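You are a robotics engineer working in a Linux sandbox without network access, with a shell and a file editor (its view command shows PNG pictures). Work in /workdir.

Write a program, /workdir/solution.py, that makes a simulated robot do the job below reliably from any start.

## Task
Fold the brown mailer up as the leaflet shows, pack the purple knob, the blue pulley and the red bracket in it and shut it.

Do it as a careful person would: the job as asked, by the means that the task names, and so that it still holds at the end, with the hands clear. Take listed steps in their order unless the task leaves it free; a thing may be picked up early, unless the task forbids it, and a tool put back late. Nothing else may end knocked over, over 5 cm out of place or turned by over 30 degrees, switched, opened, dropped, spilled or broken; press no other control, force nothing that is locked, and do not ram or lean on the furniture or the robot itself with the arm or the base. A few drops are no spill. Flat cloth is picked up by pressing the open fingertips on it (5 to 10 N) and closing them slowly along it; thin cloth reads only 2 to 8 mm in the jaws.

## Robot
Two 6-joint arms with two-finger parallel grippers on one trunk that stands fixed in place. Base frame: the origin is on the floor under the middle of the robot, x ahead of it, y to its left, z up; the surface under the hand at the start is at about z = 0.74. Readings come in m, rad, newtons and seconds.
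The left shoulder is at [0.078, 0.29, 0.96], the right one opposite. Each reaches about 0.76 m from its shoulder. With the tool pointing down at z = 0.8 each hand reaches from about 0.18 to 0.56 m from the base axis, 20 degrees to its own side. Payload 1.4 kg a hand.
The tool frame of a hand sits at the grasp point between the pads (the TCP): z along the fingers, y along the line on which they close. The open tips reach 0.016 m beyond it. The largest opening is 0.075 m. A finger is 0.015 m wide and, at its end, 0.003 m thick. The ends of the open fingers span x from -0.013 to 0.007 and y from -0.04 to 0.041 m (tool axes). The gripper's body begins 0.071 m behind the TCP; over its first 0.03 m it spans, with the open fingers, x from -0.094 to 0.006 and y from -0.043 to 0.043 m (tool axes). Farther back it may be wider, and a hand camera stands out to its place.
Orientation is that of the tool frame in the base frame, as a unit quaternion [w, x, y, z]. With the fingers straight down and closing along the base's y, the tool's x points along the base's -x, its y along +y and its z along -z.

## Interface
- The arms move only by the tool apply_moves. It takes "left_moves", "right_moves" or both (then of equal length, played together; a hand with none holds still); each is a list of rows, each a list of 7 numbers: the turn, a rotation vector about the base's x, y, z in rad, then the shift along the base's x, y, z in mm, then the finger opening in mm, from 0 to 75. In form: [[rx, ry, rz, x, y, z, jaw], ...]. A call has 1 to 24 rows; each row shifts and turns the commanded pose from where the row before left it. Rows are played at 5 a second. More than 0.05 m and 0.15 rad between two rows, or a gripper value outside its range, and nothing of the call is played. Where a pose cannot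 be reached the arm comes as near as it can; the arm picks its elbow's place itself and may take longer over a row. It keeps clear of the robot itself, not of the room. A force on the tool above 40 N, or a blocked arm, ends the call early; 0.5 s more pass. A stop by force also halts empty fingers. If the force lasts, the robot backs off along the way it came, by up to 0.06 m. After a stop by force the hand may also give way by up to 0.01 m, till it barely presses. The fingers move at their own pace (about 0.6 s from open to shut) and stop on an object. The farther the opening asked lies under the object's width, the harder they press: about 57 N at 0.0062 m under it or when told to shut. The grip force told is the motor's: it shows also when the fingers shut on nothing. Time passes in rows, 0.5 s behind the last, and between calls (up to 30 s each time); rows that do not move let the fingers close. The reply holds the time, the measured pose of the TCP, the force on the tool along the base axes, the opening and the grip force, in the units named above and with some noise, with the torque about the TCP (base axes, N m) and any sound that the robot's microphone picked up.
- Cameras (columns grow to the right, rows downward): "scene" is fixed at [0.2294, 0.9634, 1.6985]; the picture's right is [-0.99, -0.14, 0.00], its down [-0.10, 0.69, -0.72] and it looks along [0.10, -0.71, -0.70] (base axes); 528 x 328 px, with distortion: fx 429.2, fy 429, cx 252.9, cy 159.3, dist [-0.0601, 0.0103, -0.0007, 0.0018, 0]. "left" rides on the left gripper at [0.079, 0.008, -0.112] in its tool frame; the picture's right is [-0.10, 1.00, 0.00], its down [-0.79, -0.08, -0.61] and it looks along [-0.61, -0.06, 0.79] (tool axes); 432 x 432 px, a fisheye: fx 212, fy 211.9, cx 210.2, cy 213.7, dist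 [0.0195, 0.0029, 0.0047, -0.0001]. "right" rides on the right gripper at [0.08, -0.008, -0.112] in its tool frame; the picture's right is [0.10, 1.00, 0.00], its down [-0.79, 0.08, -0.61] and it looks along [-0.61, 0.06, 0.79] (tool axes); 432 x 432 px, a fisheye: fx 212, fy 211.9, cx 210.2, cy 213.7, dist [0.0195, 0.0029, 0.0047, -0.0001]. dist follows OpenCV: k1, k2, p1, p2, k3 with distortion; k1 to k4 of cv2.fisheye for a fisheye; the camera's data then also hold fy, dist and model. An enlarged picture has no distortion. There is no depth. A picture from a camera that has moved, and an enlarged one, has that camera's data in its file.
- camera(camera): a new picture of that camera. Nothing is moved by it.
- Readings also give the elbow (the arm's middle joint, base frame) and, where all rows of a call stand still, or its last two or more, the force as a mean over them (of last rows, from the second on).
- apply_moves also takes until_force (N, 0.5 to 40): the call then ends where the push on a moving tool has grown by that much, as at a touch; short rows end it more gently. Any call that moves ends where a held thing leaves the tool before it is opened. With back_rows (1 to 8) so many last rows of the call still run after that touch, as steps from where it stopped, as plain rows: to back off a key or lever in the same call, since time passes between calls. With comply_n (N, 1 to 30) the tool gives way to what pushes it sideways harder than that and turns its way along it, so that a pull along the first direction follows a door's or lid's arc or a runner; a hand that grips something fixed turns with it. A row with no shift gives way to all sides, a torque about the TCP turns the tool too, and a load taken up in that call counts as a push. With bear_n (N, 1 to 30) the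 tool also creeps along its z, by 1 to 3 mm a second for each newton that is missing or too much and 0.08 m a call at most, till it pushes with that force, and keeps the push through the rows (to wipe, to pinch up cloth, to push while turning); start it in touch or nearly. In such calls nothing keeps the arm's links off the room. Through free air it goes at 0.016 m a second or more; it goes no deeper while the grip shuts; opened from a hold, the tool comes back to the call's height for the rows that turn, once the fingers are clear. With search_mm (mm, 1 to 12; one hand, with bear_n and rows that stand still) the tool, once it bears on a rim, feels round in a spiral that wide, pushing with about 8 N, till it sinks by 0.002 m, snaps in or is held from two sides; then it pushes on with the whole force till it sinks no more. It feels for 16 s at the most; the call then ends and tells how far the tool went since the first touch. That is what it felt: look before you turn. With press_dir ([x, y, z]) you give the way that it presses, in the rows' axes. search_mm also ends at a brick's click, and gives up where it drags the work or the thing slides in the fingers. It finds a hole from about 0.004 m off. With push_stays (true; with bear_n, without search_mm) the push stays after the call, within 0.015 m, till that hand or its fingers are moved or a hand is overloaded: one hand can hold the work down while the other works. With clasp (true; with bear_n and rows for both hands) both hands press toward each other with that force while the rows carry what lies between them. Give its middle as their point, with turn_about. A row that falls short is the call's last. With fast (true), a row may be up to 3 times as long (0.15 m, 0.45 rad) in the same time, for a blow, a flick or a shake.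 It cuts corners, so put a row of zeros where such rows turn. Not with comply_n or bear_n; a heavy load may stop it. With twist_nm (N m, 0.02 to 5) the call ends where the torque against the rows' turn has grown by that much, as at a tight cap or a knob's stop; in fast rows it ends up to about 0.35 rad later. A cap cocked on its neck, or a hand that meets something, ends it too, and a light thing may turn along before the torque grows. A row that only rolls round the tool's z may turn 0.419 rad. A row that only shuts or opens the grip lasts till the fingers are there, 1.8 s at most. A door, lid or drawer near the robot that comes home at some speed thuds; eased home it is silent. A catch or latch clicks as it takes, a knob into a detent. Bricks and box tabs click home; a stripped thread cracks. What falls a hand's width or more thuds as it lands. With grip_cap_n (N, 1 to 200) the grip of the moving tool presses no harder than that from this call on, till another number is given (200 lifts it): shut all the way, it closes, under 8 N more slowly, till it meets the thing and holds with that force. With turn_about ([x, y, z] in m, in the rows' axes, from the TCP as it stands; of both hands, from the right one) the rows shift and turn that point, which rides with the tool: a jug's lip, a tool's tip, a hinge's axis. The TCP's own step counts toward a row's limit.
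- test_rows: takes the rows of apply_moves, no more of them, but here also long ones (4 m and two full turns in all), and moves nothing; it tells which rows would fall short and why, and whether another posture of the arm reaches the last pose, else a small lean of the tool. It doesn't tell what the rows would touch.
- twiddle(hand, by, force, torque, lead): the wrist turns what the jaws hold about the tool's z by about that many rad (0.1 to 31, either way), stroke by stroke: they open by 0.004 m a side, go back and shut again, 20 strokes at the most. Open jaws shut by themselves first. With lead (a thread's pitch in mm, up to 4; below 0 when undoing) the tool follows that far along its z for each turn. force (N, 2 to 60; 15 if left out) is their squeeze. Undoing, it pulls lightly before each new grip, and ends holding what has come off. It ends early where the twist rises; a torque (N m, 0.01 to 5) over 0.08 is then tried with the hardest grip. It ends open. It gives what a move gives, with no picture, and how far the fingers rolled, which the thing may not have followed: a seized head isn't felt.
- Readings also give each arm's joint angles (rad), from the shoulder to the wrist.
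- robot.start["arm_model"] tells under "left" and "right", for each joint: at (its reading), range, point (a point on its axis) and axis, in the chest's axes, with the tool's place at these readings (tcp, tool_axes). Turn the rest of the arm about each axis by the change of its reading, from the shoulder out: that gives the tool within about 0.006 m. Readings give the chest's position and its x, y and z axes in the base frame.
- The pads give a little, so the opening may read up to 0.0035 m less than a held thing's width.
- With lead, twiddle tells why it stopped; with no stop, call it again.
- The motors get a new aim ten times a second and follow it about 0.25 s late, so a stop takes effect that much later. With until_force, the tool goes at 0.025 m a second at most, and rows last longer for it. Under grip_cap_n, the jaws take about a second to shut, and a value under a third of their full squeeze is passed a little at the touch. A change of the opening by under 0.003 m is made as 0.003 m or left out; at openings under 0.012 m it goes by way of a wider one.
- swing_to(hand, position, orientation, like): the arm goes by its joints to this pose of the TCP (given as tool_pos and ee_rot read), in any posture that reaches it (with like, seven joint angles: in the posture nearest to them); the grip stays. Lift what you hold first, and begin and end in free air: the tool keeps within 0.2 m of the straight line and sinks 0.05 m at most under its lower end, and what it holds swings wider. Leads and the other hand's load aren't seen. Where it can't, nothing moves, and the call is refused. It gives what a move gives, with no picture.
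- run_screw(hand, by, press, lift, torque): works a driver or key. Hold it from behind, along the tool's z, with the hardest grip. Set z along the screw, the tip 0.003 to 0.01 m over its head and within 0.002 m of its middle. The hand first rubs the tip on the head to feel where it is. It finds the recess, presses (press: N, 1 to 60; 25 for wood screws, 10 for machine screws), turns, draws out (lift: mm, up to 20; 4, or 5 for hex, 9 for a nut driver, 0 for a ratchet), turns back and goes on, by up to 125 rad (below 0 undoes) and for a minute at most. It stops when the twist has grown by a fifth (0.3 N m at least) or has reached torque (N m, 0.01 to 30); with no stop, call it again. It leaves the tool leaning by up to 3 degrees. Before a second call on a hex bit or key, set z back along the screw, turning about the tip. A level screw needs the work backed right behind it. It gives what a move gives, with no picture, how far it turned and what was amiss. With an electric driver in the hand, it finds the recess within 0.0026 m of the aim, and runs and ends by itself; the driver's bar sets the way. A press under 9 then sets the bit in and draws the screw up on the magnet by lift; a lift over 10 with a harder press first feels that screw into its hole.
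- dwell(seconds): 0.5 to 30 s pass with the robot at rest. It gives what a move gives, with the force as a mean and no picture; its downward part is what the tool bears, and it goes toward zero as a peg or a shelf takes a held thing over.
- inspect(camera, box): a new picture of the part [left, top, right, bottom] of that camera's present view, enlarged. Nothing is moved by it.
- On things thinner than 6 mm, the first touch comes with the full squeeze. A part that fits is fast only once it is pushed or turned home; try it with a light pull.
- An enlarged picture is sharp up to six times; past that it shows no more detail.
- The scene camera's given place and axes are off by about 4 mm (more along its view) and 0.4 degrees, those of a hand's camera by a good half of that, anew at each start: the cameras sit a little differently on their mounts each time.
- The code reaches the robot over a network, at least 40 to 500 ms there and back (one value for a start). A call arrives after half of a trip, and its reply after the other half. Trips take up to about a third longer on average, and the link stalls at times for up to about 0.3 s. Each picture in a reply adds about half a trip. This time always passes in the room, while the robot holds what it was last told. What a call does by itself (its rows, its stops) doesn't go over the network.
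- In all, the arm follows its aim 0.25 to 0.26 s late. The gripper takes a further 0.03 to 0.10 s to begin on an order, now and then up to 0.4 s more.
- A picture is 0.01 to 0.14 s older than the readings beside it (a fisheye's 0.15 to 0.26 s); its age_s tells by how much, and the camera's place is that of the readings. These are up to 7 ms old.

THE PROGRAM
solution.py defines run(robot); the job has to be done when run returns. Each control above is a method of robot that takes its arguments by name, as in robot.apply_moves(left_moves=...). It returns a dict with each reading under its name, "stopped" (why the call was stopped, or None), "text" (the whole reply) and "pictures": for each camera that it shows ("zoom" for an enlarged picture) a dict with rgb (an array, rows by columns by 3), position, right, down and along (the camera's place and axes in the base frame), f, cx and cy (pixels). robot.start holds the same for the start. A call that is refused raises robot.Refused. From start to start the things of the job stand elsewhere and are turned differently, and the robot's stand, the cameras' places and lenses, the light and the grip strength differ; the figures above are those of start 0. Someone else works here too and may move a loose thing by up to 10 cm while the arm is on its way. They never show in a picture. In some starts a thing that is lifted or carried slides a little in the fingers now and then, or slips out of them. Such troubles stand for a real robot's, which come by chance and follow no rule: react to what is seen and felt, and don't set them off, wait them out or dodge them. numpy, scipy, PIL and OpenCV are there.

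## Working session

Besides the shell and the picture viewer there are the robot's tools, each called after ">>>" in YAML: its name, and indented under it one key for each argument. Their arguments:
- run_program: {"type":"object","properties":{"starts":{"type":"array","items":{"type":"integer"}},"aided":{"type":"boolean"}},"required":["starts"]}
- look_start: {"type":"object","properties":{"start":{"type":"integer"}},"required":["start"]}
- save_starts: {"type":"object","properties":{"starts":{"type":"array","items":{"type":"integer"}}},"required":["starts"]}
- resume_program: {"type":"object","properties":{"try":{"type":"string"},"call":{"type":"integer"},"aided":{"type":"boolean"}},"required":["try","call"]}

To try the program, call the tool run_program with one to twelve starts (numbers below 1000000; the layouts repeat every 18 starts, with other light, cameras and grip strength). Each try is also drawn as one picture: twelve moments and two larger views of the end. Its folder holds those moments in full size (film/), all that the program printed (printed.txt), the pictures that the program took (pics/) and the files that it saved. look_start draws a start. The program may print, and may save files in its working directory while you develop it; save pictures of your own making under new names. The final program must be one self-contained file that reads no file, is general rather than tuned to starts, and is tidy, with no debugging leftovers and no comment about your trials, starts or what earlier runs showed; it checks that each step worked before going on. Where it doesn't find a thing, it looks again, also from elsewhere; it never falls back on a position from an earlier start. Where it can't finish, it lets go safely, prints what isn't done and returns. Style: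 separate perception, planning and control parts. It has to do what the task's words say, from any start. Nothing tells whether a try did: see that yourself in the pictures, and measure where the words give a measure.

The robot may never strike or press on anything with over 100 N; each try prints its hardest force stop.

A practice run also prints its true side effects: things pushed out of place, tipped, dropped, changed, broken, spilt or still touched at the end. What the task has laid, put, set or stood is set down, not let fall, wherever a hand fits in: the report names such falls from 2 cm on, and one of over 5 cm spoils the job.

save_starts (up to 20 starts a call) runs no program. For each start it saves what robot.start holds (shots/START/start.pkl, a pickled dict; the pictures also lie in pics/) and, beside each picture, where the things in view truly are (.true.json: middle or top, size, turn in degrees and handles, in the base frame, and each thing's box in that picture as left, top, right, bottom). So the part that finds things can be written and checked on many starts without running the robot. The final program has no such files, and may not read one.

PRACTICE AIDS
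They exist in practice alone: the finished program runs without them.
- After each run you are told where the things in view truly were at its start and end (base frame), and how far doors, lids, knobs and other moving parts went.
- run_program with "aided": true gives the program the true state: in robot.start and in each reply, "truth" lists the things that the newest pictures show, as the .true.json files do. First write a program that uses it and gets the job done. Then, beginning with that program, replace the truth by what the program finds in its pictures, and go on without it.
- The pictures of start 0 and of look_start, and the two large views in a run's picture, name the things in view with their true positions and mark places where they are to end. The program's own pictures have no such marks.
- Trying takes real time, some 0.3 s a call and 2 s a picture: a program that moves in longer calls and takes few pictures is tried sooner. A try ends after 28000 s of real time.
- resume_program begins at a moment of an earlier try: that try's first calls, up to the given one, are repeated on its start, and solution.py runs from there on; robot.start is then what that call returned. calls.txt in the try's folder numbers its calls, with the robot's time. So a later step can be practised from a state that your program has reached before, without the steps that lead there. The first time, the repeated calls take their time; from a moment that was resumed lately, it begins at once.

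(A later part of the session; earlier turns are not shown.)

```bash
cd /workdir/dev; cat geo.py mv.py
```

```text
import numpy as np, cv2
from scipy.spatial.transform import Rotation as Rot
np.set_printoptions(precision=3,suppress=True,linewidth=200)
TABLE=740.0
THICK=2.8
def rotv(v): return Rot.from_rotvec(np.asarray(v,float)).as_matrix()
def vec(R): return Rot.from_matrix(R).as_rotvec()
def rx(d): return rotv([np.radians(d),0,0])
def ry(d): return rotv([0,np.radians(d),0])
def rz(d): return rotv([0,0,np.radians(d)])
def pose(R=None,p=(0,0,0)):
    T=np.eye(4)
    if R is not None: T[:3,:3]=R
    T[:3,3]=p
    return T
def inv(T): return pose(T[:3,:3].T,-T[:3,:3].T@T[:3,3])
def app(T,P): return np.asarray(P,float)@T[:3,:3].T+T[:3,3]
def unit(v):
    v=np.asarray(v,float); return v/np.linalg.norm(v,axis=-1,keepdims=True)
def about(p,axis,ang):
    R=rotv(np.asarray(axis,float)*ang); p=np.asarray(p,float); return pose(R,p-R@p)
def quat(q): return Rot.from_quat([q[1],q[2],q[3],q[0]]).as_matrix()
def tool_read(r,h): return pose(quat(r[h+'_ee_rot']),1000*np.array(r[h+'_tool_pos']))

class Cam:
    def __init__(s,p):
        s.rgb=p['rgb']; s.f=np.array([p['f'],p.get('fy',p['f'])]); s.c=np.array([p['cx'],p['cy']])
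        s.model=p.get('model','pin'); s.dist=np.array(p.get('dist',[0]*5),float)
        R=np.stack([p['right'],p['down'],p['along']],1); u,_,v=np.linalg.svd(R)
        s.T=pose(u@v,1000*np.array(p['position']))
    def proj_cam(s,X):
        X=np.asarray(X,float); k=s.dist
        if s.model=='fisheye':
            r=np.maximum(np.hypot(X[...,0],X[...,1]),1e-9); t=np.arctan2(r,X[...,2]); t2=t*t
            d=t*(1+t2*(k[0]+t2*(k[1]+t2*(k[2]+t2*k[3]))))
            xy=X[...,:2]*(d/r)[...,None]
        else:
            xy=X[...,:2]/np.maximum(X[...,2:],1e-6)
            if s.model=='radial':
                x,y=xy[...,0],xy[...,1]; r2=x*x+y*y; g=1+r2*(k[0]+r2*(k[1]+r2*k[4]))
                xy=np.stack([x*g+2*k[2]*x*y+k[3]*(r2+2*x*x),y*g+k[2]*(r2+2*y*y)+2*k[3]*x*y],-1)
        return xy*s.f+s.c
    def proj(s,P,T=None): return s.proj_cam(app(inv(s.T if T is None else T),P))
    def rays(s,px):
        xy=(np.asarray(px,float)-s.c)/s.f; k=s.dist
        if s.model=='fisheye':
            d=np.maximum(np.linalg.norm(xy,axis=-1),1e-9); t=d.copy()
            for _ in range(8):
                t2=t*t; t=d/(1+t2*(k[0]+t2*(k[1]+t2*(k[2]+t2*k[3]))))
            return np.concatenate([xy*(np.sin(t)/d)[...,None],np.cos(t)[...,None]],-1)
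        g=xy.copy()
        for _ in range(6):
            X=np.concatenate([g,np.ones(g.shape[:-1]+(1,))],-1)
            g=g+xy-(s.proj_cam(X)-s.c)/s.f
        return unit(np.concatenate([g,np.ones(g.shape[:-1]+(1,))],-1))
    def on_plane(s,px,z,T=None):
        T=s.T if T is None else T
        d=s.rays(px)@T[:3,:3].T
        return T[:3,3]+d*((z-T[2,3])/d[...,2])[...,None]

# panels: name -> (parent, hinge point, hinge axis, outline)
def _panels():
    P={}
    notch=[(-120+10.5*np.sin(a),10.5*np.cos(a)) for a in np.linspace(0,np.pi,7)]
    P['floor']=(None,None,None,[(-61.5,-98.2),(61.5,-98.2),(61.5,98.2),(-61.5,98.2)])
    P['front']=('floor',(-61.5,0),(0,1),[(-61.5,-95.3),(-61.5,95.3),(-120,95.3)]+notch+[(-120,-95.3)])
    P['back']=('floor',(61.5,0),(0,-1),[(61.5,-95.3),(119.2,-95.3),(119.2,95.3),(61.5,95.3)])
    P['lid']=('back',(119,0),(0,-1),[(119.2,-87.3),(238.6,-87.3),(238.6,87.3),(119.2,87.3)])
    arc=[(269+22*np.sin(a),-60.7-22*np.cos(a)) for a in np.linspace(0,np.pi/2,5)]
    P['tuck']=('lid',(238.6,0),(0,-1),[(238.6,-82.7)]+arc+[(u,-v) for u,v in arc[::-1]]+[(238.6,82.7)])
    for n,s in (('L',1),('R',-1)):
        m=lambda pts:[(u,s*v) for u,v in (pts if s>0 else pts[::-1])]
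        ear=[(64.8,95),(117.3,95),(115.3,127.8),(101.7,152.5),(68.7,152.5),(64.8,148.5)]
        P['bear'+n]=('back',(0,s*95),(s,0),m(ear))
        P['fear'+n]=('front',(0,s*95),(s,0),m([(-u-0.3,v) for u,v in ear[::-1]]))
        P['outer'+n]=('floor',(0,s*98.3),(s,0),m([(-61.5,98.2),(61.5,98.2),(63,103.5),(63,156.4),(-63,156.4),(-63,103.5)]))
        P['top'+n]=('outer'+n,(0,s*156.4),(s,0),m([(-58.7,156.4),(58.7,156.4),(58.7,163),(-58.7,163)]))
        P['inner'+n]=('top'+n,(0,s*163),(s,0),m([(-58.7,163),(58.7,163),(56,219),(44,219),(42,222.3),(22.7,222.3),(21,219),(-21,219),(-22.7,222.3),(-42,222.3),(-44,219),(-56,219)]))
        P['wing'+n]=('lid',(0,s*87),(s,0),m([(122,87.3),(231.7,87.3),(215,136),(172.7,136),(157.7,128.5),(144.3,120),(134.3,112),(127.7,103.5),(123.7,95)]))
    return {k:(a,b,c,np.array(d,float)) for k,(a,b,c,d) in P.items()}
PANELS=_panels()
TRUE={'front':'front wall','back':'back wall','lid':'lid','tuck':'tuck flap'}
for n,w in (('L','left'),('R','right')):
    TRUE.update({'bear'+n:w+' back ear','fear'+n:w+' front ear','outer'+n:w+' outer wall','top'+n:w+' wall top','inner'+n:w+' inner wall','wing'+n:w+' lid wing'})
def panel_poses(ang):
    """box frame: origin on the table under the floor's middle; panels lie z=0..THICK"""
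    T={}
    for k,(par,p,ax,_) in PANELS.items():
        T[k]=np.eye(4) if par is None else T[par]@about([p[0],p[1],THICK/2],[ax[0],ax[1],0],np.radians(ang.get(k,0)))
    return T
def truth_box(things):
    for t in things:
        if t['name']=='brown mailer':
            yaw=(t['yaw']+90+90)%180-90
            return pose(rz(yaw),[1000*t['centre'][0],1000*t['centre'][1],TABLE])
def outline_samples(step=6):
    pts=[];nrm=[]
    polys=[p[3].astype('f4') for p in PANELS.values()]
    for k,(_,_,_,poly) in PANELS.items():
        for a,b in zip(poly,np.roll(poly,-1,0)):
            L=np.linalg.norm(b-a)
            if L<8: continue
            d=(b-a)/L; n=np.array([d[1],-d[0]]); m=max(1,int((L-4)/step))
            for t in (np.arange(m)+.5)/m:
                p=a+d*(2+t*(L-4))
                if all(cv2.pointPolygonTest(q,tuple(map(float,p+n*o)),False)<0 for q in polys for o in (2,5,9)):
                    pts.append([*p,THICK]);nrm.append([*n,0])
    return np.array(pts),np.array(nrm)

class Kin:
    def __init__(s,model,chest=(0,0,960)):
        idx=[0,1,3,4,5,6]; s.idx=idx
        s.q0=np.array(model['at'])[idx]; s.rng=np.array(model['range'])[idx]
        s.pt=1000*np.array(model['point'])[idx]+chest; s.ax=unit(np.array(model['axis'])[idx])
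        R=np.array(model['tool_axes']).T; u,_,v=np.linalg.svd(R)
        s.T0=pose(u@v,1000*np.array(model['tcp'])+chest)
    def chain(s,q):
        T=np.eye(4); pts=[];axs=[]
        for i in range(6):
            pts.append(app(T,s.pt[i])); axs.append(T[:3,:3]@s.ax[i])
            T=T@about(s.pt[i],s.ax[i],q[i]-s.q0[i])
        return T@s.T0,np.array(pts),np.array(axs)
    def fk(s,q): return s.chain(q)[0]
    def jac(s,q):
        T,p,a=s.chain(q)
        return T,np.concatenate([np.cross(a,T[:3,3]-p),a],1).T
    def ik(s,T,q=None,it=40,rng=None,at=(0,0,16.)):
        """nearest joints; at a limit the point `at` is kept and the turn gives way. Returns q, mm short, degrees short"""
        q=(s.q0 if q is None else np.array(q)).copy(); rng=s.rng if rng is None else rng; q=np.clip(q,*rng.T)
        W=np.array([1,1,1,25,25,25.]); goal=app(T,at)
        for _ in range(it):
            F,p,a=s.chain(q); tip=app(F,at); J=np.concatenate([np.cross(a,tip-p),a],1).T*W[:,None]
            e=np.r_[goal-tip,vec(T[:3,:3]@F[:3,:3].T)]*W; free=np.ones(6,bool)
            for _ in range(3):
                dq=np.zeros(6); A=J[:,free]; dq[free]=np.linalg.solve(A.T@A+2*np.eye(free.sum()),A.T@e)
                hit=((q<=rng[:,0]+1e-9)&(dq<0))|((q>=rng[:,1]-1e-9)&(dq>0))
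                if not hit.any(): break
                free&=~hit
            if np.abs(dq).max()<2e-5: break
            q=np.clip(q+dq*min(1,0.25/np.abs(dq).max()),*rng.T)
        return q,(np.linalg.norm(e[:3]),np.degrees(np.linalg.norm(e[3:])/25))
from geo import *
from pnp import *
from body import *
from ctl import Arm, lerp, nsteps, DOWN, HANDS, SIDE, TIP, poly_dist
from scipy.spatial import cKDTree
import pickle,time,os
from collections import namedtuple
OTHER={'left':'right','right':'left'}
STIFF=np.array([80,80,80,10,10,10.])
Aim=namedtuple('Aim','T jaw push step')
def attitude(yaw,lean=(0,0)):
    return rotv(np.radians([-lean[1],lean[0],0]))@rz(yaw)@DOWN
def low_corner(R,jaw):
    return min((R@[x,y,TIP])[2] for x in(-7,4) for y in(-jaw/2-2.5,jaw/2+2.5))
def aim(B,s,p,yaw=0,lean=(0,0),jaw=0,finger=0,push=(0,0,0),step=30):
    """p: fingertip in the box frame as the left hand sees it (s=-1 mirrors); z is that of the tip's lowest corner"""
    m=np.array([1,s,1]); R=attitude(s*yaw,(lean[0],s*lean[1])); f=s*finger
    at=np.array([-1.5,f*jaw/2,TIP]); ys=(at[1],at[1]+2.5*f) if f else (-jaw/2-2.5,jaw/2+2.5)
    t=np.array(p,float)*m-R@at; t[2]=p[2]-min((R@[x,y,TIP])[2] for x in(-7,4) for y in ys)
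    return Aim(B@pose(R,t),jaw,B[:3,:3]@(np.array(push,float)*m),step)
class Mv:
    def __init__(s,robot):
        s.robot=robot; s.start=s.r=robot.start; s.arm={h:Arm(robot.start,h) for h in HANDS}; s.calls=0; s.truth={}; s.seen(robot.start); s.npic=0; s.pic=robot.start['pictures']['left']; s.fix()
    def fix(s):
        for a in s.arm.values():
            if not hasattr(a,'push'): a.push=np.zeros(3)
        if not hasattr(s,'ang'): s.ang={}
        if not hasattr(s,'fresh'): s.fresh=[]
    def __getstate__(s):
        d={k:v for k,v in s.__dict__.items() if k not in('robot','start','trace','f')}; d['r']={k:v for k,v in s.r.items() if k!='pictures'}; return d
    def auto(s):
        if s.robot: os.makedirs('ck',exist_ok=True); pickle.dump(s,open(f'ck/{s.calls}.pkl','wb'))
    @staticmethod
    def load(robot,run,call=None):
        import glob
        d=glob.glob(f'/workdir/runs/{run:03d}_*')[0]
        o=pickle.load(open(f'{d}/ck/{call}.pkl' if call else f'{d}/ck_cal.pkl','rb')); s=Mv.__new__(Mv); s.__dict__.update(o.__dict__); s.robot=robot or None; s.fix(); return s
    def log(s,*a):
        if s.robot:
            with open('log.txt','a') as f: print(f"[{s.calls} t{s.r.get('t',0):.0f}]",*a,file=f)
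    def seen(s,r):
        if 'truth' in r: s.fresh=[]
        for t in r.get('truth',[]): s.truth[t['name']]=t; s.fresh.append(t['name'])
    def angles(s):
        A={k:round(s.truth['brown mailer '+v]['now']) for k,v in TRUE.items() if 'brown mailer '+v in s.fresh}
        if 'brown mailer' in s.fresh:
            I=inv(truth_box([s.truth['brown mailer']]))
            for k,kids,sg in (('back',('lid','bearL','bearR'),1),('front',('fearL','fearR'),-1)):
                for c in kids:
                    if k not in A and c in A: p=app(I,1000*np.array(s.truth['brown mailer '+TRUE[c]]['pivot'])); A[k]=round(np.degrees(np.arctan2(p[2]-1.4,sg*p[0]-61.5)))
        return A
    def call(s,name,**kw):
        if s.robot is None:
            s.calls+=1
            for a in s.arm.values(): a.q=a.qg.copy()
            return dict(s.r,pictures={c:s.pic for c in ('left','right','scene','zoom')},stopped=None)
        r=getattr(s.robot,name)(**kw); s.calls+=1; s.seen(r)
        if 't' in r:
            s.r=r
            for h,a in s.arm.items(): a.q=a.kin.ik(tool_read(r,h),np.array(r[h+'_joint angles'])[a.kin.idx])[0]
            extra={k:v for k,v in r.items() if k not in('stopped','text','t','truth','pictures','chest position','chest axes') and not k.startswith(('left_','right_')) and 'joints allow' not in k and 'so far' not in k}
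            if r['stopped'] or extra: s.log('!!',r['stopped'] or '',extra)
            if r['stopped'] and 'now the measured' in r['stopped']:
                for h,a in s.arm.items():
                    if h+'_moves' in kw: a.cmd=tool_read(r,h); a.qg=a.q.copy(); a.goal=a.true(); a.push=np.zeros(3)
        s.auto()
        return r
    def rows(s,h,aims):
        a=s.arm[h]; A=Aim(a.goal,a.jaw,a.push,0); out=[]
        for b in aims:
            n=max(nsteps(A.T,b.T,b.step,0.11),int(np.ceil(np.linalg.norm(b.push-A.push)/6)),int(np.ceil(abs(b.jaw-A.jaw)/25)))
            for t in np.arange(1,n+1)/n: out.append((lerp(A.T,b.T,t),A.jaw+(b.jaw-A.jaw)*t,A.push+(b.push-A.push)*t))
            A=b
        return out
    def move(s,aims,tag='',wait=0,ang={},**opt):
        paths={h:s.rows(h,v) for h,v in aims.items()}
        n=max(len(p) for p in paths.values())+wait; rows={}; Q={}
        for h,p in paths.items():
            a=s.arm[h]; p=p+[p[-1]]*(n-len(p)); rows[h]=[]; ref=a.qg.copy(); q=a.qg; worst=(1,None); Q[h]=[]
            for T,jaw,push in p:
                q,e=a.solve(T,q); Q[h].append((q,jaw))
                if e[0]>3: raise RuntimeError(f'IK short {h} {e} {np.degrees(q)} {T[:3,3]}')
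                if e[1]>worst[0]: worst=(round(e[1]),np.round(np.degrees(q)))
                d=q-ref; mv=np.abs(d)>np.radians(0.12); a.dir=np.where(mv,np.sign(d),a.dir*0.8); ref=np.where(mv,q,ref)
                F,pt,ax=a.kin.chain(q); bias=np.cross(ax,app(F,[0,0,TIP])-pt)@push/1000/STIFF
                C=a.kin.fk(np.clip(q+a.lag*a.dir+bias,*a.kin.rng.T))
                turn=vec(C[:3,:3]@a.cmd[:3,:3].T); sh=C[:3,3]-a.cmd[:3,3]
                k=min(1,0.148/max(np.linalg.norm(turn),1e-9),49.5/max(np.linalg.norm(sh),1e-9)); turn*=k; sh*=k
                a.cmd=pose(rotv(turn)@a.cmd[:3,:3],a.cmd[:3,3]+sh)
                rows[h].append([*map(float,turn),*map(float,sh),float(jaw)])
            a.goal,a.jaw,a.push=p[-1]; a.qg=q
            if worst[0]>1: s.log('IK lean',h,worst) if s.robot else print('   IK lean',h,worst)
        if s.robot is None: s.clear(tag,Q,n,ang)
        s.ang={**s.ang,**ang}
        for k in range(0,n,24):
            if s.robot and any(np.any(a.push) for a in s.arm.values()):
                t=s.call('test_rows',**{h+'_moves':v[k:k+24] for h,v in rows.items()})['text']
                if 'fall short' in t: s.log('TEST',tag,t); raise RuntimeError(t)
            r=s.call('apply_moves',**{h+'_moves':v[k:k+24] for h,v in rows.items()},**opt)
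            if 'out of reach' in r['text']: raise RuntimeError('out of reach')
            if r['stopped']: break
        if tag and s.robot: s.status(tag,*aims)
        return r
    def cloud(s,h,q,jaw):
        a=s.arm[h]; H=hand_points(jaw); A=app(a.base,arm_points(a.kin,q+a.off(q)))
        return np.concatenate([app(a.true(q),H),A]),np.r_[H[:,2],np.full(len(A),-300)]
    def clear(s,tag,Q,n,ang):
        from fast import Hand,report,brief
        m={}; old=dict(s.ang)
        for i in sorted(set(range(0,n,2))|{n-1}):
            A={**old,**{k:old.get(k,0)+(v-old.get(k,0))*(i+1)/n for k,v in ang.items()}}
            HS=[Hand(h,s.arm[h].true(q),jaw) for h in HANDS for q,jaw in [Q[h][i] if h in Q else (s.arm[h].qg,s.arm[h].jaw)]]
            B=s.B@pose(None,[0,0,A.get('lift',0)])@about([61.5,0,THICK/2],[0,1,0],np.radians(A.get('tilt',0)))@about([-61.5,0,THICK/2],[0,-1,0],np.radians(A.get('pitch',0))); A['front']=A.get('front',0)
            rep=report(B,A,HS,touch=getattr(s,'touch',()))
            for h in Q:
                P=Hand(h,s.arm[h].kin.fk(Q[h][i][0]),Q[h][i][1]).points(); rep[h[0]+'.platR']=np.hypot(np.maximum(P[:,0]-160,0),np.maximum(P[:,2]-850,0)).min()-10
            for k,v in rep.items():
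                if v<m.get(k,(1e9,))[0] and not(k[1]=='.' and {'l':'left','r':'right'}[k[0]] not in Q and '/' not in k): m[k]=(v,i)
        if tag in os.environ.get('V','').split(',') and tag:
            s.ang=A; s.render(tag,{H.h:H.points() for H in HS})
        best={}
        for k,(v,i) in sorted(m.items(),key=lambda t:t[1][0]):
            g=k[:2]+k.split('/')[-1] if '/' in k else k[:2] if k[:2]=='hh' else k
            if v<(16 if k[:2]=='hh' else 6 if 'joint' in k else 10): best.setdefault(g,f'{k}:{v:.0f}@{i}')
        if best or os.environ.get('Q'): print(f'{tag or "-"} n{n}',*best.values(),*[np.round(np.degrees(Q[h][-1][0])).astype(int).tolist() for h in Q if os.environ.get('Q')])
    def dwell(s,t,tag=''):
        s.call('dwell',seconds=t)
        if tag and s.robot: s.status(tag)
    def err(s,h):
        a=s.arm[h]; return app(a.true(),[0,0,TIP])-app(a.goal,[0,0,TIP])
    def level(s,h,z=0):
        """the lowest fingertip corner rests at height z over the table"""
        if s.robot is None: return
        a=s.arm[h]; T=a.true(); d=T[2,3]+low_corner(T[:3,:3],a.jaw)-TABLE-z
        a.x=a.x.copy(); a.x[8]-=d; a.apply(a.x); a.goal=a.true(a.qg); s.log('level',h,round(d,1)); s.auto()
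    def status(s,tag,*hs):
        f=lambda v:','.join(f'{x:.0f}' for x in v); R=s.B[:3,:3].T
        o=' '.join(f"{h[0]}:e({f(R@s.err(h))}) F({f(R@s.r[h+'_wrist_force'])})"+(f" r({f(R@np.degrees(vec(s.arm[h].true()[:3,:3]@s.arm[h].goal[:3,:3].T)))})" if np.degrees(np.linalg.norm(vec(s.arm[h].true()[:3,:3]@s.arm[h].goal[:3,:3].T)))>2 else '')+(f" w{1000*s.r[h+'_grip_width']:.1f}" if abs(1000*s.r[h+'_grip_width']-s.arm[h].jaw)>1.5 else '') for h in hs)
        t=s.truth['brown mailer']; b=inv(s.B)@truth_box([t]); A=s.angles(); old=s.__dict__.setdefault('shown',{})
        ch={k:v for k,v in A.items() if abs(v-old.get(k,0))>1}; old.update(ch)
        s.log(tag,o,' '.join(f'{k}={v}' for k,v in ch.items()),f"box({f(b[:2,3])},{np.degrees(vec(b[:3,:3])[2]):.0f})",f"tilt{t['tilt']}" if t['tilt'] else '')
    def locate(s):
        if s.robot: s.B=truth_box([s.truth['brown mailer']]); s.auto()
    def look(s,h): return Cam(s.call('camera',camera=h)['pictures'][h])
    def snap(s,name,at=(0,0,30),half=55):
        if s.robot is None: return
        x,y=s.scene.proj(app(s.B,at)); x=np.clip(x,half*1.5,528-half*1.5); y=np.clip(y,half,328-half)
        p=s.call('inspect',camera='scene',box=[int(x-half*1.5),int(y-half),int(x+half*1.5),int(y+half)])['pictures']['zoom']
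        s.npic+=1; im=p['rgb'][:,:,::-1].copy(); cv2.putText(im,f'{s.calls} {name}',(4,16),0,0.55,(0,255,255),1,cv2.LINE_AA); cv2.imwrite(f's_{s.npic:03d}_{name}.png',im)
    def peek(s,name,h,at=None,half=45):
        """enlarged hand picture round a box-frame point (default: that hand's tip)"""
        if s.robot is None: return
        a=s.arm[h]; P=app(a.true(),[0,0,TIP]) if at is None else app(s.B,at); cam=Cam(s.pic)
        x,y=np.clip(cam.proj(P,a.true()@a.mount),[half*1.5,half],[432-half*1.5,432-half])
        p=s.call('inspect',camera=h,box=[int(x-half*1.5),int(y-half),int(x+half*1.5),int(y+half)])['pictures']['zoom']
        s.npic+=1; im=p['rgb'][:,:,::-1].copy(); im=(255*(im/255)**0.7).astype(np.uint8); cv2.putText(im,f'{s.calls} {name}',(4,16),0,0.55,(0,255,255),1,cv2.LINE_AA); cv2.imwrite(f's_{s.npic:03d}_{name}.png',im)
    def shot(s,name,h):
        if s.robot is None: return
        p=s.call('camera',camera=h)['pictures'][h]; s.npic+=1; im=(255*(p['rgb'][::-1,::-1,::-1]/255)**0.8).astype(np.uint8).copy()
        cv2.putText(im,f'{s.calls} {name} {h}',(4,16),0,0.55,(0,255,255),1,cv2.LINE_AA); cv2.imwrite(f's_{s.npic:03d}_{name}.png',im)
        a=s.arm[h]; pickle.dump(dict(pic=p,cam=a.true()@a.mount,B=s.B,truth=dict(s.truth),fresh=s.fresh,hands={k:(b.true(),b.jaw) for k,b in s.arm.items()},h=h),open(f'v_{s.npic:03d}_{name}.pkl','wb'))
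    def render(s,tag,cl,views=((180,5),(270,5),(180,89)),size=400):
        PT=panel_poses({**s.ang,**getattr(s,'show',{})}); ims=[]
        for az,el in views:
            V=np.array([[0,1,0],[0,0,-1],[-1,0,0]])@ry(el)@rz(-az); im=np.full((size,size,3),255,np.uint8); sc=size/640
            pr=lambda P:(P-[0,0,130 if el<45 else 0])@V.T*sc+[size/2,size/2,0]
            Qs=[pr(app(PT[k],np.c_[v[3],np.full(len(v[3]),THICK/2)])) for k,v in PANELS.items()]
            for Q in Qs: cv2.fillPoly(im,[np.int32(Q[:,:2])],(170,205,230))
            for Q in Qs: cv2.polylines(im,[np.int32(Q[:,:2])],True,(30,60,110),1)
            for h,P in cl.items():
                for p in pr(app(inv(s.B),P)): cv2.circle(im,(int(p[0]),int(p[1])),0,(0,0,200) if h=='left' else (200,0,0),1)
            cv2.putText(im,tag,(4,16),0,0.5,(0,0,0),1); ims.append(im)
        s.pics=getattr(s,'pics',[])+[np.hstack(ims)]; cv2.imwrite('/workdir/view/a.png',np.vstack(s.pics))
```

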